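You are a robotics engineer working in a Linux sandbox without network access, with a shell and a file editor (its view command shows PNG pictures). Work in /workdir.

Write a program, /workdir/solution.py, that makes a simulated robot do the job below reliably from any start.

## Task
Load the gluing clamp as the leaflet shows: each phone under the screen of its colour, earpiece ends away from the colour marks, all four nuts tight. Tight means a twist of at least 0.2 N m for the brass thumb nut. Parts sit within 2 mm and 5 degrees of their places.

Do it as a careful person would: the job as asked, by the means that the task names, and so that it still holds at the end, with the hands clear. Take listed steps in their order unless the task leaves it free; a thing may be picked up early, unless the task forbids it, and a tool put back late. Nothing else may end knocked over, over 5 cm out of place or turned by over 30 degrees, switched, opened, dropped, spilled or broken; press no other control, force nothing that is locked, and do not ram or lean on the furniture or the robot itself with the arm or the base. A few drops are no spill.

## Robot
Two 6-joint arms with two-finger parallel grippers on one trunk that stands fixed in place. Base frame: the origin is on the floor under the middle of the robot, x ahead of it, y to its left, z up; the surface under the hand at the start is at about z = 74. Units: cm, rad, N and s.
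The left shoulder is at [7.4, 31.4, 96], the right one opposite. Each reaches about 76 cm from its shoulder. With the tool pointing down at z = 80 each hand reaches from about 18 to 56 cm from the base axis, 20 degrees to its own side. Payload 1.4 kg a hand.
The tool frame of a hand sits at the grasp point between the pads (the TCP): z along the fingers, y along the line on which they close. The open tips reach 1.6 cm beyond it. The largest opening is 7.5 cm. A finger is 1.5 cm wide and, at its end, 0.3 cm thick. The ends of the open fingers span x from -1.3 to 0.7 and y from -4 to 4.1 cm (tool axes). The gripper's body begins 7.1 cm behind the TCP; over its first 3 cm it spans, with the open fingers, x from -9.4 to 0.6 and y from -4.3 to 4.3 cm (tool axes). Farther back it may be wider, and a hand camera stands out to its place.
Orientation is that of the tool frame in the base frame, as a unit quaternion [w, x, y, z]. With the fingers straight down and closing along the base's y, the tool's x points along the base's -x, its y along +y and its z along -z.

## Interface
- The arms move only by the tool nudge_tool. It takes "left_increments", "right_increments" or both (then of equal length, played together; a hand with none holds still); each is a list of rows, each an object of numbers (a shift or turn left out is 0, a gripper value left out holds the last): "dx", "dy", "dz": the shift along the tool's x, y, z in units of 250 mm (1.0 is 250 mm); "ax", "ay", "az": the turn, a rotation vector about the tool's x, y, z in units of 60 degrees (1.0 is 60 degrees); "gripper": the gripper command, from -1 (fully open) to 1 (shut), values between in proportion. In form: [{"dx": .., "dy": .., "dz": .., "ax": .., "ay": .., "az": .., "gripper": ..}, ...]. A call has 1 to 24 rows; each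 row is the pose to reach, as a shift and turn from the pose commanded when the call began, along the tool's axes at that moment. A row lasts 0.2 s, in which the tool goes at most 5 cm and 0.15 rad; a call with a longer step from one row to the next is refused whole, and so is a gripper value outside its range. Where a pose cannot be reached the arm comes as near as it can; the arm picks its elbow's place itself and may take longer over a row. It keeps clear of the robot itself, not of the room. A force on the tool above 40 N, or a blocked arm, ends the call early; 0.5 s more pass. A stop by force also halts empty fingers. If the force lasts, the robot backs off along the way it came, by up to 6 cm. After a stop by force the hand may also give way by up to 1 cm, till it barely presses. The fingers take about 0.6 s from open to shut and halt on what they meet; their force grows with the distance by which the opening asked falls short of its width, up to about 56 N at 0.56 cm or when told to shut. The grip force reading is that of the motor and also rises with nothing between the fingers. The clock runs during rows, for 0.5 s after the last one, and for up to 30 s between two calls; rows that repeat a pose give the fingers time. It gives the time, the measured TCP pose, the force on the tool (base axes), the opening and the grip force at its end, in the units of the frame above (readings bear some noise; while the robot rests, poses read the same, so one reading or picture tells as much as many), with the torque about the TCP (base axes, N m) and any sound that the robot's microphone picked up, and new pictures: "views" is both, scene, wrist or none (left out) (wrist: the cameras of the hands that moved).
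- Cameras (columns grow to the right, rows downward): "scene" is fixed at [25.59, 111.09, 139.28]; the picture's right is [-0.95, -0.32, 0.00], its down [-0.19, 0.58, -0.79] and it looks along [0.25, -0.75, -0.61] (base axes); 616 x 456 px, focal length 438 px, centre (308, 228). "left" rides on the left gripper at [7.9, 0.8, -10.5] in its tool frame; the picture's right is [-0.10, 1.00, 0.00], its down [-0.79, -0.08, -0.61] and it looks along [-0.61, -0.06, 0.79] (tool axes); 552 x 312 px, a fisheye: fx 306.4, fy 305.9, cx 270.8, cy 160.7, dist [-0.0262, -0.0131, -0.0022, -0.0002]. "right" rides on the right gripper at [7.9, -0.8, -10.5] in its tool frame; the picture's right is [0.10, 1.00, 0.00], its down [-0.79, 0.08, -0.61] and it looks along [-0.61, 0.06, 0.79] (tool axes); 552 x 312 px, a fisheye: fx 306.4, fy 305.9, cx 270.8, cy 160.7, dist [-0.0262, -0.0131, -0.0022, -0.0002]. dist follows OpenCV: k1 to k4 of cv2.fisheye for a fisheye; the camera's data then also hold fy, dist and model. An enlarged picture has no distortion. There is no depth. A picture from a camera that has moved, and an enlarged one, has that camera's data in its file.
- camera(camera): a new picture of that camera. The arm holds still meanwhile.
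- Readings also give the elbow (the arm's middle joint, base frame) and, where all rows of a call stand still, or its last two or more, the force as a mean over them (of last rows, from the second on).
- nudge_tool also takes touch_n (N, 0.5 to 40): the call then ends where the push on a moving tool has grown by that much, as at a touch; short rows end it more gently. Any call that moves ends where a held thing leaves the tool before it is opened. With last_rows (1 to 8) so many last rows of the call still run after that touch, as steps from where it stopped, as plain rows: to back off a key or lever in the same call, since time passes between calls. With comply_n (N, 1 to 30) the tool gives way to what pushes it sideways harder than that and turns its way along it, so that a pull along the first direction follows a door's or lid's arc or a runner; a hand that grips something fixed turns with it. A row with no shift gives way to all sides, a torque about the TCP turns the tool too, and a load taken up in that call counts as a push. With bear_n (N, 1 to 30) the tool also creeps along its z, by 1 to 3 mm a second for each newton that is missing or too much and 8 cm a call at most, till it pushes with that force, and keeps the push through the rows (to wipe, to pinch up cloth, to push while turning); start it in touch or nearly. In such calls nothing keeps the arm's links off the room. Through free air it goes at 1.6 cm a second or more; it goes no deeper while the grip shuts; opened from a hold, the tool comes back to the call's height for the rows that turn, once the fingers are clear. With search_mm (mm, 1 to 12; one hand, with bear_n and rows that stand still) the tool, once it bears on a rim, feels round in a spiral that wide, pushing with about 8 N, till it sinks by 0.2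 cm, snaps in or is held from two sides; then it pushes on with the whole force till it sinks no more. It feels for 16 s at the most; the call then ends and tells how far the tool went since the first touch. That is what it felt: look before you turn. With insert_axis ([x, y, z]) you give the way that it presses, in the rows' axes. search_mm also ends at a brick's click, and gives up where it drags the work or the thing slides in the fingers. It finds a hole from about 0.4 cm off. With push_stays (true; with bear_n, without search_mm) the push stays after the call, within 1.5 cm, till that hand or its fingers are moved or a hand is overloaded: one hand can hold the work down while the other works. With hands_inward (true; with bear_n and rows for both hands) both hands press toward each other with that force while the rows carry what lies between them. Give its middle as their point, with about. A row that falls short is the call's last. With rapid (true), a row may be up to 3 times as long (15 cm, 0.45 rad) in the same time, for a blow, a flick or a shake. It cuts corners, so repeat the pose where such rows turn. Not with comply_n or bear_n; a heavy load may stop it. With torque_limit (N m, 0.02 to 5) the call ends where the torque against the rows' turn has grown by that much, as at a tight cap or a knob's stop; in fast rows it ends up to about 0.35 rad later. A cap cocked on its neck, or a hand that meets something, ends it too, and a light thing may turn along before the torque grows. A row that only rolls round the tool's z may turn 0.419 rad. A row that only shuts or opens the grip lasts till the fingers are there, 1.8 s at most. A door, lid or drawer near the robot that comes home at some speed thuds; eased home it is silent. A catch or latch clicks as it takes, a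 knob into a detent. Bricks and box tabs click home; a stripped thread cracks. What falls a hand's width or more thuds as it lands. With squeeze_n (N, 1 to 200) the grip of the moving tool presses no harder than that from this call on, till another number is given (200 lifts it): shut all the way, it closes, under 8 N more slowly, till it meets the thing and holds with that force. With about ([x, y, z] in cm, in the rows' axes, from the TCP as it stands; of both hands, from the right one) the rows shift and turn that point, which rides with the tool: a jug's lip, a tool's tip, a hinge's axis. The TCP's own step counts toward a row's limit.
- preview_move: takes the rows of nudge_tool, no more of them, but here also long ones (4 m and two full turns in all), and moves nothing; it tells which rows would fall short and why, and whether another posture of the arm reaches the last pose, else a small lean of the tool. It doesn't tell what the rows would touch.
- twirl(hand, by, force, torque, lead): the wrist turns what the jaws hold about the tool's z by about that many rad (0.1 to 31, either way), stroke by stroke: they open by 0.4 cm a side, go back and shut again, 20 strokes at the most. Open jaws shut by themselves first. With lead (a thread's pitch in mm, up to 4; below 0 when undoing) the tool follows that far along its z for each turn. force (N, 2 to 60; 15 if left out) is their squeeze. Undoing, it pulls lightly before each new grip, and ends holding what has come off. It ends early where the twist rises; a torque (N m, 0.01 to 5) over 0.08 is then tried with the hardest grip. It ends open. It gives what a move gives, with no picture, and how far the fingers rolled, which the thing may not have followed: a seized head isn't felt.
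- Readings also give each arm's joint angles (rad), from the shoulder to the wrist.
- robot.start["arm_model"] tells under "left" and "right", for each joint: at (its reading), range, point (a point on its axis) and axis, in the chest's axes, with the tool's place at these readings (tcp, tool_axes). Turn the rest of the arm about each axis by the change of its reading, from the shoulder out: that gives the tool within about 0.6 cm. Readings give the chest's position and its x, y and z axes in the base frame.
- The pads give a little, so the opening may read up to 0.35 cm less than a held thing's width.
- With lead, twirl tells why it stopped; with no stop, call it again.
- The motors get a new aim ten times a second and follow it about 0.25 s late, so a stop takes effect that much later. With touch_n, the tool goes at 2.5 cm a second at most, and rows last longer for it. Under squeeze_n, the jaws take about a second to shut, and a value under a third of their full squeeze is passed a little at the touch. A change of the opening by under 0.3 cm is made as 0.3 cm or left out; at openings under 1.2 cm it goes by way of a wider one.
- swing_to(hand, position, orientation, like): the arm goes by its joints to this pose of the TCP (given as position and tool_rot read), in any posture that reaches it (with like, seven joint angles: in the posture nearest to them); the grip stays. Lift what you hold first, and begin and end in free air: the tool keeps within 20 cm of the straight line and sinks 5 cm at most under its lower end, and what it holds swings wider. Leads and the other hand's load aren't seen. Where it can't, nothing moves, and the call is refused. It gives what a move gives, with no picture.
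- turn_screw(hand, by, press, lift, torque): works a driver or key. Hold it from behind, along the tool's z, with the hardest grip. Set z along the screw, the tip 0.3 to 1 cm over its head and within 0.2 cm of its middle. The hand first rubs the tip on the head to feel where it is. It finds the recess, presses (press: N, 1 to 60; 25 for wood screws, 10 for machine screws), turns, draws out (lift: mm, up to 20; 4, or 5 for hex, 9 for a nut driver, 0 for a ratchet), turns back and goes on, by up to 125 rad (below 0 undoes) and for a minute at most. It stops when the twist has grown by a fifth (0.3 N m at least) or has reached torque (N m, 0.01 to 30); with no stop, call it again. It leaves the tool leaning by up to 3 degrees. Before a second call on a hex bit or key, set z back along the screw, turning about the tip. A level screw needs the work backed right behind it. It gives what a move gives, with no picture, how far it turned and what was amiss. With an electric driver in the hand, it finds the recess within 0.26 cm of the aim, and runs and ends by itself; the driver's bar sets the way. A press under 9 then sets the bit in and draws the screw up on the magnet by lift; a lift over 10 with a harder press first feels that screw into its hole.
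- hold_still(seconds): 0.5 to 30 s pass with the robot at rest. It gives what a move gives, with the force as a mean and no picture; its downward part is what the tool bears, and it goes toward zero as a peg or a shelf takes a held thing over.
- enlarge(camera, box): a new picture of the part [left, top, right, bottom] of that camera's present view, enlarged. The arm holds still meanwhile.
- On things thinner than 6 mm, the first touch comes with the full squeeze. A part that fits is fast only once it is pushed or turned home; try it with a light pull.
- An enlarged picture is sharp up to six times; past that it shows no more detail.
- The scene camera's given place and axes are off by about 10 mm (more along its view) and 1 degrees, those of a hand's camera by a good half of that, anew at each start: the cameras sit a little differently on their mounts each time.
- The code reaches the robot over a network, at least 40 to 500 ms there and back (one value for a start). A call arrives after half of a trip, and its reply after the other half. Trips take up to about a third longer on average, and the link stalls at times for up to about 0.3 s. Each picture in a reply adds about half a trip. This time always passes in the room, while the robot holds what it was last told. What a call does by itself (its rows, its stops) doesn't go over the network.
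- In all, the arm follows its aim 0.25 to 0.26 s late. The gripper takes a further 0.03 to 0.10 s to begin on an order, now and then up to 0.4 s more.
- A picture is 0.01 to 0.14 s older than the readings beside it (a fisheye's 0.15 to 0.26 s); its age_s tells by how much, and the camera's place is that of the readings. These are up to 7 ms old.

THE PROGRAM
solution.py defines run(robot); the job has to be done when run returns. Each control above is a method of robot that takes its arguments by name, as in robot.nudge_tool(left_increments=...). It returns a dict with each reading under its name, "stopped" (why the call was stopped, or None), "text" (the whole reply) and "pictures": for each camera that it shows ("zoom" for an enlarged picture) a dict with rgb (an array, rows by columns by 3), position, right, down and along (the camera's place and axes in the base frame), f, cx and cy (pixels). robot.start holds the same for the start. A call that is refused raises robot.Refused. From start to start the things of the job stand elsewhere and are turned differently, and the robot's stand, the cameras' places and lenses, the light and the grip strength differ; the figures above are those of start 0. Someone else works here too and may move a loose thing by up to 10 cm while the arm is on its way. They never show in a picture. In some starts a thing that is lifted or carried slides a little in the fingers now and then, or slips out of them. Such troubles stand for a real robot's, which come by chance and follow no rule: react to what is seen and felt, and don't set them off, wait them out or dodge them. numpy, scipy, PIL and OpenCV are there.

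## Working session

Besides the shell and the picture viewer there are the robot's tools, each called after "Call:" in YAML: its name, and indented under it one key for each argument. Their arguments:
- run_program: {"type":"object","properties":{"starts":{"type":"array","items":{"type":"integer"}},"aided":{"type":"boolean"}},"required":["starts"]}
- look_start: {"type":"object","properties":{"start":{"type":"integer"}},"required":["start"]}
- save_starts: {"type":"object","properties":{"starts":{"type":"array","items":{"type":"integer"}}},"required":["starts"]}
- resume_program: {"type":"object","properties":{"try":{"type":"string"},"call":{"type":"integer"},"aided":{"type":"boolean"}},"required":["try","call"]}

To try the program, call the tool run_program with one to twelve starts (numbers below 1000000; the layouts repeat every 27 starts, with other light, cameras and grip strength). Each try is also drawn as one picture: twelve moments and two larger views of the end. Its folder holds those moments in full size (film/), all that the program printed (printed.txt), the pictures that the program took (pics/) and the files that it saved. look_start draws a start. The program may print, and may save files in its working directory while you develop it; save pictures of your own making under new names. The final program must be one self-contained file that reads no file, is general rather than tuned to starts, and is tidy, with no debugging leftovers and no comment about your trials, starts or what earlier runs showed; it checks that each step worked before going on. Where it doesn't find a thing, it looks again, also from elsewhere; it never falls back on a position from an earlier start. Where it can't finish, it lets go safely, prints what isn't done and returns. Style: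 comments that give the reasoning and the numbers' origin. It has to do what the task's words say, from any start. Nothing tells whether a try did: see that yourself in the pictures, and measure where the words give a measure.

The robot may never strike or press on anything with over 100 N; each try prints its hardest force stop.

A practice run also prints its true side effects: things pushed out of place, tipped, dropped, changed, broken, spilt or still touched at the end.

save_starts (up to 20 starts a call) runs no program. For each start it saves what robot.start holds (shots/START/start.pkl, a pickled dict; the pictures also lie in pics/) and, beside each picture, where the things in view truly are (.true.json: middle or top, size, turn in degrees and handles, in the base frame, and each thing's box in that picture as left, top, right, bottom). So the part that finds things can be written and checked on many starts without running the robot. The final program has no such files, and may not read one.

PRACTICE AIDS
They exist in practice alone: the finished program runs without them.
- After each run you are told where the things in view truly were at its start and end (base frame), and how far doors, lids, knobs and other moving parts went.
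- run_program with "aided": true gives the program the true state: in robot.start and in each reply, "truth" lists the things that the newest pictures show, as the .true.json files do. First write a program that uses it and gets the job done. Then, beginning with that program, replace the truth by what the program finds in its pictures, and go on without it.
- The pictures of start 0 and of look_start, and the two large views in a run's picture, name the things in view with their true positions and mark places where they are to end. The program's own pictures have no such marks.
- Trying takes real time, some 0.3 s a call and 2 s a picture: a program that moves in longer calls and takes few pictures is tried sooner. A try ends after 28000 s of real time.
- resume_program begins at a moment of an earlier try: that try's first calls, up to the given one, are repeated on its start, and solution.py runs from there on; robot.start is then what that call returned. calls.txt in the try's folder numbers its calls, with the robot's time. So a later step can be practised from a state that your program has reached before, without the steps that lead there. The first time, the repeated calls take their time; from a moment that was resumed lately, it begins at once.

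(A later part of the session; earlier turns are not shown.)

```bash
cd /workdir; cat src/10_geom.py src/20_shapes.py
```

```text
from functools import lru_cache

import cv2
import numpy as np
from scipy.optimize import least_squares
from scipy.spatial import ConvexHull
from scipy.spatial.transform import Rotation

DEG = np.pi / 180
UP = np.array([0.0, 0.0, 1.0])


# ---------------------------------------------------------------- geometry

def rot(vector):
    return cv2.Rodrigues(np.array(vector, float))[0]


def rotvec(R):
    return Rotation.from_matrix(R).as_rotvec()


def pose(p=(0, 0, 0), R=np.eye(3)):
    T = np.eye(4)
    T[:3, :3], T[:3, 3] = R, p
    return T


def shift(x=0.0, y=0.0, z=0.0):
    return pose((x, y, z))


def turn(x=0.0, y=0.0, z=0.0):
    return pose(R=rot((x, y, z)))


def flat(x, y, z, yaw=0.0):
    return pose((x, y, z), rot((0, 0, yaw)))


def inv(T):
    return pose(-T[:3, :3].T @ T[:3, 3], T[:3, :3].T)


def apply(T, points):
    return np.asarray(points, float) @ T[:3, :3].T + T[:3, 3]


def gap(A, B):
    """Shift and rotation vector that take pose A to pose B, in the axes both are given in."""
    return np.r_[B[:3, 3] - A[:3, 3], rotvec(B[:3, :3] @ A[:3, :3].T)]


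def moved(T, d):
    return pose(T[:3, 3] + d[:3], rot(d[3:]) @ T[:3, :3])


def heading(T):
    return np.arctan2(T[1, 0], T[0, 0])


def slope(T):
    return np.arccos(np.clip(T[2, 2], -1, 1))


def wrap(angle, period=2 * np.pi):
    return (angle + period / 2) % period - period / 2


def norm(v):
    return np.linalg.norm(v, axis=-1)


def unit(v):
    return v / np.maximum(norm(v), 1e-12)[..., None]


def ramp(x, zero, one):
    return np.clip((x - zero) / (one - zero), 0, 1)


def grid(u0, u1, v0, v1, step):
    """Cell centres that fill a rectangle."""
    u, v = [np.linspace(a, b, 2 * max(1, round(abs(b - a) / step)) + 1)[1::2] for a, b in ((u0, u1), (v0, v1))]
    return np.stack(np.meshgrid(u, v), -1).reshape(-1, 2)


def frame(a, b, width, step):
    """Points in a band of that width outside the rectangle of half sides a and b."""
    sides = [grid(-a, a, b, b + width, step), grid(a, a + width, -b, b, step)]
    return np.vstack(sides + [-s for s in sides])


def circle(radius, n=24, centre=(0, 0)):
    t = np.arange(n) * 2 * np.pi / n
    return radius * np.c_[np.cos(t), np.sin(t)] + centre


def prism(outline, z0, z1):
    return [(u, v, z) for u, v in outline for z in (z0, z1)]


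CORNERS = [(su, sv) for su in (-1, 1) for sv in (-1, 1)]


def rounded(a, b, r=0.0):
    arc = np.linspace(0, np.pi / 2, 4 if r else 1)
    return [(su * (a - r + r * np.cos(t)), sv * (b - r + r * np.sin(t))) for su, sv in CORNERS for t in arc]


class Solid:
    """A convex body: it has an outline, and it hides what lies behind it."""

    def __init__(self, vertices, tint=None, room=np.inf):
        self.vertices, self.tint, self.room = np.array(vertices, float), tint, room
        hull = ConvexHull(self.vertices)
        self.faces = hull.equations
        self.planes = np.unique(self.faces.round(6), axis=0)
        self.edges = np.array([(tri[k - 1], tri[k - 2], f, other[k])
                               for f, (tri, other) in enumerate(zip(hull.simplices, hull.neighbors))
                               for k in range(3)
                               if other[k] > f and self.faces[f, :3] @ self.faces[other[k], :3] < 1 - 1e-6])

    def outline(self, eye):
        """Ends and outward directions of the edges between faces turned to and from the eye."""
        front = self.faces[:, :3] @ eye + self.faces[:, 3] > 0
        a, b, f, g = self.edges[front[self.edges[:, 2]] != front[self.edges[:, 3]]].T
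        return self.vertices[a], self.vertices[b], self.faces[f, :3] + self.faces[g, :3]

    def hides(self, eye, points, margin, far=1.0):
        """Whether the sight lines to the points, up to `far` times their length, pass through."""
        start = self.planes[:, :3] @ eye + self.planes[:, 3] - margin
        rate = (points - eye) @ self.planes[:, :3].T
        t = -start / np.where(np.abs(rate) < 1e-9, 1e-9, rate)
        return np.where(rate < 0, t, 0).max(1).clip(0) < np.minimum(np.where(rate < 0, 99, t).min(1), far)

    def clearance(self, points):
        """A lower bound of each point's distance; below 0 inside."""
        return (points @ self.planes[:, :3].T + self.planes[:, 3]).max(1)


# ---------------------------------------------------------------- the parts

class Shape:
    """What a thing looks like. Its origin is the middle of its top face, u runs along it, w up."""

    def __init__(self, name, half, thick, period=2 * np.pi):
        self.name, self.half, self.thick, self.period = name, np.array(half), thick, period
        self.kind = name.split()[-1]
        # Height of the top face over the table as laid out: the mat is 0.4 thick, a screen's stand 0.9.
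        self.top = thick + (1.3 if self.kind == 'screen' else 0.4)
        self.solids, self.lines, self.patches = [], [], []
        a, b = half
        skin = circle(a, 16) if period == 0 else np.vstack([frame(a - 0.1, b - 0.1, 0.2, 0.5), grid(-a, a, -b, b, 1.0)])
        self.skin = np.c_[skin, np.zeros(len(skin))]

    def solid(self, vertices, tint=None, room=np.inf):
        """`room` is how far an edge is from the next one that it could be taken for."""
        self.solids.append(Solid(vertices, tint, room))

    def line(self, a, b, outward, tint, room=np.inf):
        """A printed edge, with more of the tint on its inner side."""
        self.lines.append((np.array(a, float), np.array(b, float), np.array(outward, float), tint, room))

    def rectangle(self, u0, u1, v0, v1, tint, room=np.inf, trim=0.1, w=0.02):
        for u, out in ((u0, -1), (u1, 1)):
            self.line((u, v0 + trim, w), (u, v1 - trim, w), (out, 0, 0), tint, room)
        for v, out in ((v0, -1), (v1, 1)):
            self.line((u0 + trim, v, w), (u1 - trim, v, w), (0, out, 0), tint, room)

    def ring(self, centre, radius, tint, room=np.inf, w=0.0):
        for d in circle(1, 12):
            middle, side = np.r_[centre + radius * d, w], 0.24 * radius * np.array([-d[1], d[0], 0])
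            self.line(middle - side, middle + side, (*d, 0), tint, room)

    def patch(self, colour, weight, points):
        """Points that show the colour class, or with a weight below 0 do not."""
        self.patches.append((colour, weight, np.c_[points, np.zeros(len(points))]))

    def edge_points(self, eye, step, blur):
        """Points along the edges that the eye sees, with direction, outward direction and tint."""
        edges = [(*line[:4], -1) for line in self.lines if line[4] > blur]
        for i, solid in enumerate(self.solids):
            if solid.tint and solid.room > blur:
                edges += [(*edge, solid.tint, i) for edge in zip(*solid.outline(eye))]
        a, b, out, tint, owner = map(np.array, zip(*edges))
        count = np.floor(norm(b - a) / step + 0.7).astype(int)
        e = np.repeat(np.arange(len(a)), count)
        t = (np.arange(len(e)) - np.repeat(np.cumsum(count) - count, count) + 0.5) / count[e]
        points, keep = a[e] + t[:, None] * (b - a)[e], np.ones(len(e), bool)
        # An outline in front of another solid of the same thing has no contrast, so it goes too.
        far = np.where(owner[e] < 0, 0.985, 9.0)
        for i, solid in enumerate(self.solids):
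            keep &= ~solid.hides(eye, points, 0.02, far) | (owner[e] == i)
        e = e[keep]
        return points[keep], unit(b - a)[e], out[e], tint[e]


# All sizes below are in cm and were measured in enlarged pictures of the parts.
COLOURS = ('white', 'gold', 'blue')
PHONE_HALF = {'white': (5.8, 2.8), 'gold': (6.2, 2.95), 'blue': (6.6, 3.1)}
NEST_V = {'white': 8.4, 'gold': 0.0, 'blue': -8.4}
STUD_U, STUD_V, STUD_TOP = 3.6, 13.3, 5.1
FACE = 0.35  # tool x of the fingers' side that faces the camera; the tip ends 1.3 behind it
RIM_TINT = {'white': 'light', 'gold': 'gold', 'blue': 'blue'}


def own_colour(shape, colour, points, weight):
    for other, cast in (('gold', 'warm'), ('blue', 'cool')):
        shape.patch(cast, weight if other == colour else -0.6 * weight, points)


def make_phone(colour):
    """u points to the earpiece end, which has the large board with the white chip."""
    a, b = PHONE_HALF[colour]
    shape = Shape(colour + ' phone', (a, b), 0.8)
    shape.solid(prism(rounded(a, b), -0.8, 0), RIM_TINT[colour], 0.25)
    lip = [(0, 0), (0.15, 0), (0.08, 0.22), (0, 0.22)]
    for su, sv in CORNERS:
        shape.solid([(su * (a - d), sv * (b - s), z) for d, z in lip for s in (0, 1.73)], RIM_TINT[colour], 0.12)
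        shape.solid([(su * (a - s), sv * (b - d), z) for d, z in lip for s in (0, 1.73)], RIM_TINT[colour], 0.12)
    # The print scales with the phone: battery, flex strip, large board, small board and chip.
    battery, strip, large, small, chip = np.array([
        (-0.694, 0.387, -0.370, 0.773), (-0.755, 0.425, -0.701, -0.479), (0.464, 0.869, -0.775, 0.774),
        (-0.888, -0.760, -0.739, 0.738), (0.539, 0.795, 0.087, 0.669)]) * (a, a, b, b)
    for box, tint in ((battery, 'dark'), (strip, 'gold'), (large, 'dark'), (small, 'dark'), (chip, 'light')):
        shape.rectangle(*box, tint)
    for inset, tint in ((0.242, 'dark'), (0.436, 'light')):
        shape.rectangle(inset - a, a - inset, inset - b, b - inset, tint, 0.19, 0.2)
    shape.patch('black', 1.0, grid(*battery, 0.3))
    shape.patch('black', -0.4, grid(*chip, 0.3))
    shape.patch('black', -0.3, grid(*strip, 0.3))
    shape.patch('black', -0.3, frame(a + 0.2, b + 0.2, 0.5, 0.3))
    shape.patch('gold', 1.0, grid(*strip, 0.3))
    shape.patch('gold', -1.0, grid(*battery, 0.3))
    own_colour(shape, colour, frame(a - 0.2, b - 0.2, 0.16, 0.3), 0.8)
    return shape


def make_screen(colour):
    """u points to the earpiece slot; the other end has the round button."""
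    a, b = np.array(PHONE_HALF[colour]) - 0.2
    shape = Shape(colour + ' screen', (a, b), 0.3)
    shape.solid(prism(rounded(a, b), -0.3, 0), 'any', 0.27)
    display = (-0.7445 * a, 0.778 * a, -0.899 * b, 0.899 * b)
    shape.rectangle(*display, 'dark')
    shape.rectangle(0.873 * a, 0.899 * a, -0.24 * b, 0.24 * b, 'dark', 0.3, 0.03)
    shape.ring((-0.879 * a, 0), 0.165 * b, 'dark', 0.3, 0.02)
    bezel = np.vstack([grid(s * 0.8 * a, s * 0.98 * a, -0.95 * b, 0.95 * b, 0.3) for s in (-1, 1)])
    shape.patch('black', 1.0, grid(*display, 0.3))
    shape.patch('black', -0.7, bezel)
    shape.patch('black', -0.3, frame(a, b, 0.5, 0.3))
    own_colour(shape, colour, bezel, 0.7)
    shape.patch('mat', -0.5, bezel)
    return shape


def make_slab(name, a, b, thick, corner, colour, tint):
    shape = Shape(name, (a, b), thick, np.pi)
    shape.solid(prism(rounded(a, b, corner), -thick, 0), tint)
    shape.patch(colour, 0.5, grid(-a, a, -b, b, 0.3))
    shape.patch(colour, 0.5, frame(a - 0.8, b - 0.8, 0.6, 0.3))
    shape.patch(colour, -1.0, frame(a + 0.3, b + 0.3, 0.7, 0.3))
    return shape


def make_bar():
    shape = make_slab('bar', 14.5, 1.1, 1.0, 0.25, 'red', 'red')
    for end in (-1, 1):
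        shape.ring((end * STUD_V, 0), 0.475, 'any', 0.4)
        shape.patch('red', -0.3, grid(end * 14.9, end * 15.9, -1.1, 1.1, 0.3))
        shape.patch('red', 0.3, grid(end * 11.5, end * 14.3, -0.9, 0.9, 0.3))
    return shape


def make_nut():
    shape = Shape('nut', (1.3, 1.3), 1.4, 0)
    shape.solid(prism(circle(1.3), -0.9, 0), 'brass')
    shape.solid(prism(circle(0.8), -1.4, -0.9))
    shape.ring((0, 0), 0.42, 'any', 0.4)
    shape.patch('brass', 1.0, np.vstack([circle(r) for r in (0.65, 0.9, 1.15)]))
    shape.patch('brass', -1.0, np.vstack([circle(r) for r in (2.0, 2.3)]))
    return shape


def make_bed():
    """u points away from the colour marks."""
    shape = Shape('bed', (8.25, 14.5), 1.2)
    shape.rectangle(-8.25, 8.25, -14.5, 14.5, 'steel', 0.6, 0.8, 0)
    stop = [(0, 0), (0.5, 0), (0.5, 0.4), (0.15, 0.4), (0, 0.25)]
    stops, around = [], []
    for colour, v in NEST_V.items():
        a, b = np.array(PHONE_HALF[colour]) + 0.04
        for su, sv in CORNERS:
            shape.solid([(su * (a + d), v + sv * (b + s), z) for d, z in stop for s in (-1.3, 0.5)], 'dark')
            shape.solid([(su * (a + s), v + sv * (b + d), z) for d, z in stop for s in (-1.3, 0)], 'dark')
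            stops += [(su * (a + 0.25), v + sv * (b - s)) for s in (-0.25, 0.2, 0.6, 1.0)]
            stops += [(su * (a - s), v + sv * (b + 0.25)) for s in (0.2, 0.6, 1.0)]
            around += [(su * (a + 0.3), v + sv * (b - 2.0)), (su * (a - 2.1), v + sv * (b + 0.7))]
        shape.rectangle(-8.1, -7.5, v - 1.4, v + 1.4, RIM_TINT[colour], trim=0.05, w=0)
        if colour != 'white':
            shape.patch(colour, 0.3, grid(-8.0, -7.6, v - 1.2, v + 1.2, 0.3))
            shape.patch(colour, -0.3, grid(7.6, 8.0, v - 1.2, v + 1.2, 0.3))
    for su, sv in CORNERS:
        centre = (su * STUD_U, sv * STUD_V)
        shape.solid(prism(circle(0.4, 24, centre), 0, STUD_TOP - 0.24)
                    + [(*p, STUD_TOP) for p in circle(0.23, 24, centre)], 'any')
        shape.skin = np.vstack([shape.skin] + [(*p, w) for p in circle(0.4, 8, centre) for w in (1, 2, 3, 4, STUD_TOP)])
    shape.skin = np.vstack([shape.skin, np.c_[stops, np.full(len(stops), 0.4)]])
    shape.patch('dim', 1.0, stops)
    shape.patch('dim', -1.0, around)
    shape.patch('mat', -0.4, frame(7.0, 12.8, 1.0, 0.5))
    shape.patch('mat', 0.4, grid(-10.5, -9.0, -14, 14, 0.5))
    return shape


def make_fingers(opening):
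    """Both fingers in the tool frame: bodies that hide and collide, and the outline of the tips."""
    shape = Shape('fingers', (0, 0), 0)
    for side in (-1, 1):
        def at(x, y, z):
            return np.array((FACE + x, side * (opening / 2 + y), z))
        near, outer, far = at(0, 0, 1.6), at(0, 0.283, 1.6), at(-1.29, -0.02, 1.45)
        for a, b, out in ((near, outer, (0, 0, 1)), (near, far, (0, -side, 0)),
                          (far, at(-3.9, 0.11, -1.5), (0, -side, 0)), (outer, at(0, 0.6, -0.2), (0, side, 0))):
            shape.line(a + 0.08 * (b - a), b - 0.08 * (b - a), out, 'dark')
    return shape


@lru_cache(64)
def finger_bodies(opening):
    tip = [(0, 0, 1.6), (0, 0.3, 1.6), (-1.3, 0, 1.5), (-1.3, 0.3, 1.5)]
    neck = [(0, 0, -0.5), (0, 0.7, -0.5), (-3.1, 0, -0.5), (-3.1, 0.5, -0.5)]
    root = [(0, 0, -7), (0, 3.3, -7), (-8.7, 0, -7), (-8.7, 1.5, -7)]
    bodies = [Solid([(FACE + x, side * (opening / 2 + y), z) for x, y, z in part])
              for side in (-1, 1) for part in (tip + neck, neck + root)]
    return bodies + [Solid(prism([(0.6, -9), (0.6, 9), (-9.4, -9), (-9.4, 9)], -12, -6.3))]


CAMERA_BODY = Solid(prism([(x, y) for x in (6.5, 12) for y in (-2.5, 2.5)], -14, -9))
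PHONE = {colour: make_phone(colour) for colour in COLOURS}
SCREEN = {colour: make_screen(colour) for colour in COLOURS}
PAD = make_slab('pad', 5.6, 2.6, 0.8, 0.4, 'orange', 'orange')
PLATEN = make_slab('platen', 5.7, 2.75, 0.8, 0.27, 'black', 'dark')
BAR, NUT, BED = make_bar(), make_nut(), make_bed()
COUNT = {**dict.fromkeys([*PHONE.values(), *SCREEN.values()], 1), PAD: 3, PLATEN: 3, BAR: 2, NUT: 4}
```

```bash
cd /workdir; cat src/30_vision.py
```

```text
# ---------------------------------------------------------------- seeing

def luminance(c):
    return c @ np.array([0.3, 0.5, 0.2], np.float32)


# How much of a tint a colour has; an edge of that tint has more of it inside than outside.
TINTS = {
    'dark': lambda c: -luminance(c),
    'light': luminance,
    'blue': lambda c: c[..., 2] - c[..., 0],
    'gold': lambda c: c[..., 0] - c[..., 2],
    'red': lambda c: c[..., 0] - c[..., 1],
    'orange': lambda c: np.minimum(c[..., 0] - c[..., 1], 3 * (c[..., 1] - c[..., 2])),
    'steel': lambda c: 2 * (c[..., 2] - c[..., 1]) + 0.5 * np.minimum(c[..., 1] - c[..., 0], 0),
    'brass': lambda c: np.minimum(c[..., 0], c[..., 1]) * 1.5 - c[..., 2] * 1.2,
}


def mat_colour(pictures):
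    """The mat is the greenest of the large, bright, pale areas; it serves as the white balance."""
    c = np.vstack([p.rgb[::3, ::3].reshape(-1, 3) for p in pictures]).astype(float) + 1
    c = c[(c[:, 1] > 80) & (c.min(1) > 0.65 * c.max(1))]
    green = c[:, 1] / c[:, ::2].max(1)
    low, high = np.percentile(green, (70, 95))
    return np.median(c[(green >= low) & (green <= high)], axis=0)


def colour_classes(rgb, mat):
    """Soft memberships, 0 to 1, by hue, saturation and brightness beside the mat's."""
    balanced = (rgb * (np.array([0.89, 1.0, 0.89]) / mat)).astype(np.float32)
    hue, sat, value = cv2.split(cv2.cvtColor(balanced, cv2.COLOR_RGB2HSV))

    def hues(low, high, soft=5):
        return ramp(np.abs(wrap(hue - (low + high) / 2, 360)), (high - low + soft) / 2, (high - low - soft) / 2)
    lit = ramp(value, 0.12, 0.22)
    # Blur thins a phone's rim, but leaves it a cast of over 0.11 where it is gold or blue.
    cast = (balanced[..., 2] - balanced[..., 0]) / (balanced[..., 2] + balanced[..., 0] + 0.02)
    return {
        'warm': ramp(cast, -0.04, -0.1),
        'cool': ramp(cast, 0.05, 0.11),
        'black': ramp(value, 0.52, 0.34) * ramp(sat * value, 0.24, 0.14),
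        'dim': ramp(value / cv2.blur(value, (21, 21)).clip(0.05), 0.9, 0.65),
        'mat': ramp(balanced[..., 1] / balanced[..., ::2].mean(2).clip(0.01), 1.04, 1.09) * ramp(sat, 0.45, 0.3) * lit,
        'red': hues(-25, 5) * ramp(sat, 0.2, 0.35) * lit,
        'orange': hues(6, 25) * ramp(sat, 0.4, 0.55) * lit,
        'gold': hues(21, 60) * ramp(sat, 0.22, 0.38) * lit,
        'blue': hues(195, 245) * ramp(sat, 0.35, 0.5) * lit,
        'brass': np.maximum(hues(30, 72) * ramp(sat, 0.25, 0.4) * lit, ramp(value, 1.35, 1.5)),
    }


class Sighting:
    """A fitted pose with its covariance, and the share and number of edge points that agree."""

    def __init__(self, T, spread, share=0.0, count=0):
        self.T, self.spread, self.share, self.count = T, spread, share, count
        self.colour = self.cover = self.merit = 0.0


class Picture:
    """A hand camera's picture. T is the camera's pose; `hand` lists (solid, pose) in the way."""

    def __init__(self, data, T=np.eye(4), mat=None, hand=()):
        self.rgb, self.T, self.mat, self.hand = np.asarray(data['rgb']), T, mat, list(hand)
        self.f = np.array([data['f'], data.get('fy') or data['f']], float)
        self.centre = np.array([data['cx'], data['cy']], float)
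        self.lens = np.r_[data['dist'][::-1], 1] if data.get('model') == 'fisheye' else None
        self.smooth = cv2.GaussianBlur(self.rgb.astype(np.float32), (0, 0), 0.7)

    def pixel(self, points):
        X = apply(inv(self.T), points)
        if self.lens is None:
            return X[..., :2] / np.maximum(X[..., 2:], 1e-3) * self.f + self.centre
        r = np.maximum(norm(X[..., :2]), 1e-9)
        angle = np.minimum(np.arctan2(r, X[..., 2]), 1.4)
        return X[..., :2] * (angle * np.polyval(self.lens, angle ** 2) / r)[..., None] * self.f + self.centre

    def ray(self, pixels):
        d = (pixels - self.centre) / self.f
        if self.lens is not None:
            angle = r = np.maximum(norm(d), 1e-9)
            for _ in range(10):
                angle = r / np.polyval(self.lens, angle ** 2)
            d = d * (np.tan(angle) / r)[..., None]
        return unit(np.c_[d, np.ones(len(d))]) @ self.T[:3, :3].T

    def ground(self, pixel, z):
        eye, ray = self.T[:3, 3], self.ray(np.array([pixel], float))[0]
        return eye + ray * (z - eye[2]) / min(ray[2], -0.3)

    def colours(self, pixels):
        """Pixel i covers i to i + 1 in the cameras' data, hence the half."""
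        at = (pixels - 0.5).astype(np.float32)
        return cv2.remap(self.smooth, at[..., 0], at[..., 1], cv2.INTER_CUBIC, borderMode=cv2.BORDER_REPLICATE)

    def shows(self, points, others=()):
        pixels = self.pixel(points)
        seen = (pixels > 3).all(1) & (pixels < np.array(self.rgb.shape[1::-1]) - 4).all(1)
        for bodies, margin in ((self.hand, 0.15), (others, 0.06)):
            for solid, T in bodies:
                back = inv(T)
                seen[seen] = ~solid.hides(apply(back, self.T[:3, 3]), apply(back, points[seen]), margin, 0.99)
        return seen

    def edges(self, shape, T, reach, others):
        """For each model edge point, the sight line to the best edge within `reach` rad across it."""
        eye = self.T[:3, 3]
        distance = norm(T[:3, 3] - eye)
        step = np.clip(min(6 * distance / self.f[0], 0.1 * shape.half[0]), 0.08, 0.3)
        blur = distance * max(3 / self.f[0], 1.5 * reach)
        points, along, out, tint = shape.edge_points(apply(inv(T), eye), step, blur)
        seen = self.shows(apply(T, points), others)
        if seen.sum() < 8:
            return None
        points, along, out, tint = points[seen], along[seen], out[seen], tint[seen]
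        X, d = apply(T, points), along @ T[:3, :3].T
        across = unit(np.cross(X - eye, d))
        across *= np.sign((across * (out @ T[:3, :3].T)).sum(1))[:, None]
        at = self.pixel(X)
        tangent = unit(self.pixel(X + 1e-3 * d) - at)
        normal = tangent[:, ::-1] * (-1, 1)
        gain = ((self.pixel(X + 1e-4 * norm(X - eye)[:, None] * across) - at) * normal).sum(1) / 1e-4
        normal *= np.sign(gain)[:, None]
        width = np.clip(reach * np.median(np.abs(gain)), 2, 45)
        offsets = np.arange(-int(width) - 3, int(width) + 4.0)
        profile = np.mean([self.colours((at + s * tangent)[:, None] + offsets[:, None] * normal[:, None])
                           for s in (-1.2, 0, 1.2)], axis=0)
        change = norm(profile[:, 2:] - profile[:, :-2])
        contrast = change.copy()
        for name in set(tint) - {'any'}:
            amount = TINTS[name](profile[tint == name])
            contrast[tint == name] = amount[:, :-2] - amount[:, 2:]
        contrast, middle, offsets = contrast[:, 1:-1], change[:, 1:-1], offsets[2:-2]
        # An edge is a peak of colour change with the right sense, above the grain of 4 grey levels.
        peak = (middle >= change[:, :-2]) & (middle > change[:, 2:]) & (contrast > np.maximum(4, 0.2 * middle))
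        merit = peak * np.sqrt(np.abs(contrast)) * np.exp(-0.5 * (offsets / width) ** 2)
        i, j = np.arange(len(at)), merit.argmax(1)
        a, b, c = change[i, j], change[i, j + 1], change[i, j + 2]
        offset = offsets[j] + np.clip(0.5 * (a - c) / np.minimum(a - 2 * b + c, -1e-6), -0.5, 0.5)
        weight = (merit[i, j] > 0) * np.clip(contrast[i, j] / 15, 0, 1)
        return points, along, self.ray(at + offset[:, None] * normal), np.abs(gain), weight

    def colour_score(self, shape, T, others):
        """Agreement of the patches with their colour classes, -1 to 1, and the share of them in view."""
        total, weights, cover = 0.0, 1e-9, []
        for colour, weight, points in shape.patches:
            points = apply(T, points)
            seen = self.shows(points, others)
            cover.append(seen.mean())
            if seen.any() and colour != 'dim':
                member = colour_classes(self.colours(self.pixel(points[seen])[None]), self.mat)[colour]
                total += weight * seen.mean() * (2 * member.mean() - 1)
                weights += abs(weight) * seen.mean()
        return total / weights, np.mean(cover)

    def sight(self, shape, T, reach, trust, others=()):
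        found = fit([self], shape, T, reach, trust, others)
        found.colour, found.cover = self.colour_score(shape, found.T, others)
        found.merit = (found.share + found.colour) / 2
        return found

    def candidates(self, shape, plane, radius, most, others=(), yaws=None):
        """Poses in a plane where the shape's colour patches match best, best first."""
        cell, size = 0.3, norm(shape.half) + 1.7
        k, n = int(size / cell) + 1, int((radius + size) / cell) + 1
        axis = np.arange(-n, n + 1) * cell
        points = apply(plane, np.stack(np.meshgrid(axis, axis, 0), -1).reshape(-1, 3))
        seen = self.shows(points, others).reshape(len(axis), -1)
        classes = colour_classes(self.colours(self.pixel(points).reshape(len(axis), -1, 2)), self.mat)
        maps = {colour: ((2 * classes[colour] - 1) * seen).astype(np.float32) for colour, _, _ in shape.patches}
        if yaws is None:
            # Steps that move the far corner by about 0.6 cm.
            yaws = np.linspace(0, shape.period, int(shape.period * size / 0.7) + 1, endpoint=False)
        scores = np.zeros((len(yaws), 2 * (n - k) + 1, 2 * (n - k) + 1), np.float32)
        for score, yaw in zip(scores, yaws):
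            kernels = {colour: np.zeros((2 * k + 1, 2 * k + 1), np.float32) for colour in maps}
            for colour, weight, spots in shape.patches:
                column, row = (np.round(apply(turn(z=yaw), spots)[:, :2] / cell).astype(int) + k).T
                np.add.at(kernels[colour], (row, column), weight / len(spots))
            for colour in maps:
                score += cv2.matchTemplate(maps[colour], kernels[colour], cv2.TM_CCORR)
        best, which = scores.max(0) / sum(abs(w) for _, w, _ in shape.patches), scores.argmax(0)
        found = []
        while len(found) < most and best.max() > 0.3:
            row, column = map(int, np.unravel_index(best.argmax(), best.shape))
            found.append(plane @ flat(axis[column + k], axis[row + k], 0, yaws[which[row, column]]))
            cv2.circle(best, (column, row), int(min(2.5, 1.6 * shape.half.min()) / cell), -1, -1)
        return found


def fit(pictures, shape, T, reach, trust, others=()):
    """Moves the pose T till the shape's edges lie on those in the pictures.

    `reach` is how far off they may be at first, in cm. `trust` is the guess's spread: sideways and
    in height in cm, in slope and in heading in rad.
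    """
    guess, prior = T, np.diag(np.repeat(trust, (2, 1, 2, 1)) ** -2.0)
    angle = reach / norm(T[:3, 3] - pictures[0].T[:3, 3])
    while True:
        found = [(p, p.edges(shape, T, angle, others)) for p in pictures]
        found = [(np.tile(p.T[:3, 3], (len(e[0]), 1)), *e) for p, e in found if e]
        if not found:
            return Sighting(guess, np.linalg.inv(prior))
        eye, points, along, rays, gain, weight = map(np.concatenate, zip(*found))
        for i in range(6):
            X = apply(T, points)
            normal = unit(np.cross(rays, along @ T[:3, :3].T)) * (gain / norm(X - eye))[:, None]
            error = (normal * (X - eye)).sum(1)
            J = np.c_[normal, np.cross(X - T[:3, 3], normal)]
            # Points that disagree lose their say as the limit, in pixels, shrinks.
            limit = np.maximum(0.6 * 0.7 ** i * angle * gain, 0.6)
            w = weight / (1 + (error / limit) ** 2) ** 2 / (2 * limit) ** 2
            spread = np.linalg.inv(J.T @ (J * w[:, None]) + prior)
            T = moved(T, -spread @ (J.T @ (w * error) + prior @ gap(guess, T)))
        if angle < 0.005:
            good = (weight > 0) & (np.abs(error) < np.maximum(1.0, 0.025 * gain / norm(X - eye)))
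            return Sighting(T, spread, good.mean(), good.sum())
        angle /= 2
```

```bash
cd /workdir; cat src/40_kin.py src/50_arm.py
```

```text
# ---------------------------------------------------------------- the arms

def camera_pose(data):
    return pose(data['position'], rot(rotvec(np.array([data['right'], data['down'], data['along']]).T)))


class Chain:
    """An arm's kinematics: a swivel, three pitch joints in one plane, a wrist yaw and a roll."""

    def __init__(self, start, side):
        model = start['arm_model'][side]
        self.used = [i for i, axis in enumerate(model['axis']) if norm(np.array(axis)) > 0.5]
        # One arm counts its swivel, wrist yaw and roll the other way round.
        mirror = -np.sign(model['axis'][0][2])
        self.sense = np.array([mirror, 1, 1, 1, mirror, mirror])
        q, points = self.angles(model['at']), np.array(model['point'])[self.used] + start['chest position']
        self.low, self.high = np.sort([self.angles(end) for end in np.array(model['range']).T], axis=0)
        self.base = points[0] * (1, 1, 0)
        R = self.axes(q)
        # The wrist centre is where the roll axis meets that of the wrist yaw.
        points[4] = points[5] + R[:, 2] * ((points[4] - points[5]) @ R[:, 2])
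        plane = apply(turn(z=q[0]), points[1:5] - self.base) @ (1j, 0, 1)
        # In the arm's plane, as complex numbers (up + i outward), each link at pitch 0.
        self.shoulder, self.links = plane[0], np.diff(plane) / np.exp(1j * np.cumsum(q[1:4]))
        self.hand = (np.array(model['tcp']) + start['chest position'] - points[4]) @ R * (1, 0, 1)

    def angles(self, reading):
        middle = np.array([0, 0, 0, 0, np.pi / 2, 0])
        return middle + self.sense * (np.array(reading)[self.used] - middle)

    @staticmethod
    def axes(q):
        return rot((0, 0, -q[0])) @ rot((0, q[1:4].sum(), 0)) @ rot((np.pi / 2 - q[4], 0, 0)) @ rot((0, 0, -q[5]))

    def pivots(self, q):
        return self.shoulder + np.r_[0, np.cumsum(self.links * np.exp(1j * np.cumsum(q[1:4])))]

    def forward(self, q):
        wrist, R = self.pivots(q)[-1], self.axes(q)
        return pose(self.base + (wrist.imag * np.cos(q[0]), -wrist.imag * np.sin(q[0]), wrist.real) + R @ self.hand, R)

    def inverse(self, T):
        """The joint angles with the elbow up; too far a pose gives a straight elbow."""
        x, y, z = T[:3, 3] - T[:3, :3] @ self.hand - self.base
        swivel = -np.arctan2(y, x)
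        R = rot((0, 0, swivel)) @ T[:3, :3]
        pitch = np.pi + np.arctan2(-R[0, 2], -R[2, 2])
        yaw, roll = np.pi / 2 + np.arcsin(R[1, 2]), -np.arctan2(R[1, 0], R[1, 1])
        span = z + 1j * np.hypot(x, y) - self.shoulder - self.links[2] * np.exp(1j * pitch)
        a, b = np.abs(self.links[:2])
        bend = np.arccos(np.clip((abs(span) ** 2 - a * a - b * b) / (2 * a * b), -1, 1))
        elbow = bend - np.angle(self.links[1] / self.links[0])
        shoulder = np.angle(span / (self.links[0] + self.links[1] * np.exp(1j * elbow)))
        return np.array([swivel, shoulder, elbow, pitch - shoulder - elbow, yaw, roll])

    def jacobian(self, q):
        T = self.forward(q)
        return np.array([gap(T, self.forward(q + d)) for d in 1e-4 * np.eye(6)]).T / 1e-4


class Trouble(Exception):
    """A step did not work out."""


def tool_axes(yaw, tilt=0.0, lean=0.0):
    """Fingers down, the camera looking along `yaw`; `tilt` swings the tips that way, `lean` to its left."""
    return turn(z=yaw) @ turn(y=-tilt) @ turn(x=lean) @ turn(y=np.pi)


class Arm:
    """Commands an arm in joint space, since its friction and its errors are those of the joints."""

    # Measured friction, in degrees of command: a sliding joint trails by LAG, and a resting one
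    # begins to move under a pulse of one row of KICK. Both are corrected as the arm is used.
    LAG = np.array([0.35, 1.5, 1.1, 0.8, 0.6, 0.8]) * DEG
    KICK = np.array([1.2, 3.2, 1.6, 1.2, 1.25, 1.3]) * DEG

    def __init__(self, robot, side):
        self.robot, self.side, self.chain = robot, side, Chain(robot.start, side)
        self.lag, self.kick = np.array([self.LAG] * 2), np.array([self.KICK] * 2)
        self.errors, self.aim, self.mat = np.zeros(15), None, None
        self.take(robot.start)
        # The mount as the robot takes it to be, and as measured against the fingers.
        self.mount = self.given_mount = inv(self.T) @ camera_pose(robot.start['pictures'][side])

    def take(self, reply):
        """The joint readings are rounded to 0.001 rad; the position reading refines them."""
        self.reply, self.opening = reply, reply[self.side + '_opening']
        q = self.chain.angles(reply[self.side + '_joint angles'])
        J, miss = self.chain.jacobian(q)[:3], reply[self.side + '_position'] - self.chain.forward(q)[:3, 3]
        self.q = q + J.T @ np.linalg.solve(J @ J.T + 1000 * np.eye(3), miss)

    # The readings' errors: an offset at each joint, sag at the three pitch joints that grows with
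    # the hand's distance from them, and a small turn and shift of the hand.
    def bend(self, q, errors):
        out = self.chain.pivots(q).imag
        return errors[:6] + np.r_[0, errors[6:9] * (out[3] - out[:3]) / 30, 0, 0]

    def true(self, q, errors=None):
        errors = self.errors if errors is None else errors
        return self.chain.forward(q + self.bend(q, errors)) @ pose(errors[12:], rot(errors[9:12]))

    def solve(self, T):
        q = self.chain.inverse(T @ inv(pose(self.errors[12:], rot(self.errors[9:12]))))
        return q - self.bend(q - self.errors[:6], self.errors)

    @property
    def T(self):
        return self.true(self.q)

    def slack(self, q):
        """How far the joints are from their ends, less room to command past the friction, in rad.

        The elbow keeps a bend of 0.3 rad, which costs only 0.6 cm of reach.
        """
        straight = -np.angle(self.chain.links[1] / self.chain.links[0])
        return min((q - self.chain.low).min() - 0.04, (self.chain.high - q).min() - 0.04, q[2] - straight - 0.3)

    def reaches(self, T):
        return self.slack(self.solve(T)) > 0

    def within_reach(self, T):
        """The pose, drawn toward the arm's base as far as it has to be."""
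        inward = unit((self.chain.base - T[:3, 3]) * (1, 1, 0))
        return next((P for P in (shift(*d * inward) @ T for d in np.arange(0, 20, 0.5)) if self.reaches(P)), T)

    def polar(self, azimuth, radius, z, yaw=0, tilt=0):
        """A pose about the arm's base; angles are in degrees, toward the robot's middle."""
        inward = -np.sign(self.chain.base[1]) * DEG
        return (pose(self.chain.base) @ turn(z=inward * azimuth) @ shift(radius, 0, z)
                @ tool_axes(inward * yaw, tilt * DEG))

    def bearing(self, point):
        x, y = (point - self.chain.base)[:2]
        return np.arctan2(y, x)

    def view(self, point, distance, yaw, tilt=0.0):
        """A pose that shows the point in the free part of the picture, 0.2 rad above the fingertips."""
        axes = tool_axes(yaw, tilt)
        return self.within_reach(pose(point) @ axes @ pose(-apply(self.mount, distance * unit(np.array([0, -0.2, 1])))))

    def sync(self):
        """Rows count from the commanded pose, which is unknown after a stop; this sets it anew."""
        T = self.chain.forward(self.q)
        self.aim, (x, y, z, w) = self.q, Rotation.from_matrix(T[:3, :3]).as_quat()
        self.take(self.robot.swing_to(hand=self.side, position=T[:3, 3].tolist(), orientation=[w, x, y, z]))

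    def row(self, aim):
        step = inv(self.chain.forward(self.aim)) @ self.chain.forward(aim)
        values = np.r_[step[:3, 3] / 25, rotvec(step[:3, :3]) / (60 * DEG)].tolist()
        return dict(zip(('dx', 'dy', 'dz', 'ax', 'ay', 'az'), values))

    def play(self, aims, opening=None, **options):
        """One row for each set of joint angles, or more where a step would be too long."""
        if self.aim is None:
            self.sync()
        steps = [self.aim]
        for aim in np.clip(aims, self.chain.low + 0.005, self.chain.high - 0.005):
            d = gap(self.chain.forward(steps[-1]), self.chain.forward(aim))
            steps += list(np.linspace(steps[-1], aim, int(max(norm(d[:3]) / 4.5, norm(d[3:]) / 0.14)) + 2)[1:])
        jaws = {} if opening is None else {'gripper': float(np.clip(1 - opening / 3.75, -1, 1))}
        for first in range(1, len(steps), 24):
            part = steps[first:first + 24]
            rows = [{**self.row(aim), **jaws} for aim in part]
            self.take(self.robot.nudge_tool(**{self.side + '_increments': rows}, **options))
            fault = self.reply['stopped'] or [text for key, text in self.reply.items() if 'out of reach' in key]
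            self.aim = None if fault else part[-1]
            if fault:
                raise Trouble(f'the {self.side} arm stopped: {fault}')

    def path(self, a, b, speed):
        """Rows from a to b: the TCP goes straight, eased at both ends, and turns as the joints would."""
        A, B = self.true(a), self.true(b)
        swing = np.abs(b - a)
        n = int(1.5 * max(norm(B[:3, 3] - A[:3, 3]) / speed, norm(swing[[0, 4, 5]]) / 0.14,
                          abs((b - a)[1:4].sum()) / 0.14)) + 2
        rows = []
        for t in (1 - np.cos(np.pi * np.arange(1, n) / n)) / 2:
            T = self.true(a + t * (b - a))
            q = self.solve(pose(A[:3, 3] + t * (B - A)[:3, 3], T[:3, :3]))
            rows.append(q if self.slack(q) > -0.1 else a + t * (b - a))
        return rows + [b]

    def lead(self, rows):
        """Adds the lag to each joint in the sense in which it last turned; also gives the last senses."""
        aims, mark, sense = [], self.q, np.zeros(6)
        for q in rows:
            turned = np.abs(q - mark) > 0.1 * DEG
            sense, mark = np.where(turned, np.sign(q - mark), sense), np.where(turned, q, mark)
            aims.append(q + sense * self.lag[(sense > 0).astype(int), range(6)])
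        return aims, sense

    def go(self, *goals, speed=4.0, **options):
        """Moves through the poses, at up to `speed` cm a row, and comes to rest."""
        rows = [self.q]
        for goal in goals:
            q = self.solve(goal)
            if self.slack(q) < -0.12:
                raise Trouble(f'the {self.side} arm does not reach {goal[:3, 3].round(1)}')
            before = rows[-1]
            rows += self.path(before, q, speed)
        aims, sense = self.lead(rows[1:])
        self.play(aims + aims[-1:] * 2, **options)
        # A joint that has turned far in one sense shows its lag in that sense.
        for j in np.flatnonzero(sense * (q - before) > 2 * DEG):
            self.lag[int(sense[j] > 0), j] += 0.25 * np.clip(sense[j] * (q - self.q)[j], -0.5 * DEG, 0.5 * DEG)
        note('go', self.side, q, 'by', (q - before) / DEG, 'miss', (self.q - q) / DEG, gap(goal, self.T)[:3])  # dev

    def pulse(self, turns):
        """Turns joints by less than their friction: a pulse moves one by about half its excess."""
        before, sense = self.q, np.sign(turns)
        which = (sense > 0).astype(int), range(6)
        self.play([before + sense * self.kick[which] + turns / 0.55, before, before])
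        short = sense * (turns - (self.q - before))
        stuck = sense * (self.q - before) < 0.04 * DEG
        self.kick[which] += np.where(stuck & (sense != 0), 0.12 * DEG, np.clip(0.6 * short, -0.15 * DEG, 0.1 * DEG))
        note('pulse', turns / DEG, (self.q - before) / DEG)  # dev

    def turns_to(self, held, goal):
        """Turns of the shoulder and the wrist that give a frame on the tool the goal's place and heading."""
        T, joints, turns = self.T @ held, [1, 3, 4, 5], np.zeros(6)
        J = np.array([gap(T, self.true(self.q + d) @ held) for d in 1e-4 * np.eye(6)[joints]]).T / 1e-4
        turns[joints] = np.linalg.solve(J[[0, 1, 2, 5]], gap(T, goal)[[0, 1, 2, 5]])
        return turns

    def trim(self, held, goal, within):
        """Sets the wrist so that the shoulder alone will land the frame `within` cm of the goal."""
        for count in range(12):
            # The levers, in cm, by which the wrist's joints move the ends of a part.
            turns = self.turns_to(held, goal)
            turns *= np.abs(turns) * (0, 0, 0, 30, 24, 10) > within
            if not turns.any():
                break
            self.pulse(turns)
        return count

    def lower(self, depth):
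        """Sinks by the shoulder alone, a little past the depth: the soft arm then presses with 1 to 3 N."""
        drop = self.T[2, 3] - self.true(self.q + (0, 0.01, 0, 0, 0, 0))[2, 3]
        # From rest, the shoulder needs 0.8 degrees more than its lag to set off.
        push = np.eye(6)[1] * (max(0.01 * depth / drop + 0.3 * DEG, 0.9 * DEG) + self.lag[1, 1])
        before = self.T  # dev
        self.play(self.q + np.outer((0.5, 0.7, 0.85, 1, 1, 1), push))
        note('lower', depth, push[1] / DEG, gap(before, self.T), self.reply[self.side + '_ft_force'])  # dev

    def allows(self, T):
        """Whether the robot, which keeps clear of itself, has a posture for the pose."""
        if self.aim is None:
            self.sync()
        reply = self.robot.preview_move(**{self.side + '_increments': [self.row(self.solve(T))]})
        return 'no clear posture' not in reply['text']

    def grip(self, opening, squeeze=200):
        self.play([self.q, self.q], opening, squeeze_n=squeeze)

    def look(self, box=None):
        if box is None:
            reply, name = self.robot.camera(camera=self.side), self.side
        else:
            reply, name = self.robot.enlarge(camera=self.side, box=[int(v) for v in box]), 'zoom'
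        data = reply['pictures'][name]
        self.q = self.chain.inverse(camera_pose(data) @ inv(self.given_mount))
        picture = Picture(data)
        picture.arm, picture.q, picture.opening = self, self.q, self.opening
        picture.n = LOG and LOG.n  # dev
        return self.locate(picture)

    def settle_in(self, pictures):
        """Takes the white balance from the mat, and the camera's place from the fingers in its view."""
        self.mat, fingers = mat_colour(pictures), make_fingers(self.opening)
        for picture in pictures:
            picture.T, picture.hand = self.given_mount, []
        found = max((fit(pictures, fingers, shift(x, y), 0.4, (0.5, 0.5, 0.008, 0.008))
                     for x, y in grid(-0.9, 0.9, -0.9, 0.9, 0.45)), key=lambda s: s.share)
        note('fingers', self.side, found.share, gap(np.eye(4), found.T))  # dev
        if found.share > 0.5:
            self.mount = inv(found.T) @ self.given_mount

    def locate(self, picture):
        """Gives a picture its camera's pose by the errors as now known."""
        T = self.true(picture.q)
        picture.T, picture.mat = T @ self.mount, self.mat
        picture.hand = [(body, T) for body in finger_bodies(picture.opening)]
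        return picture
```

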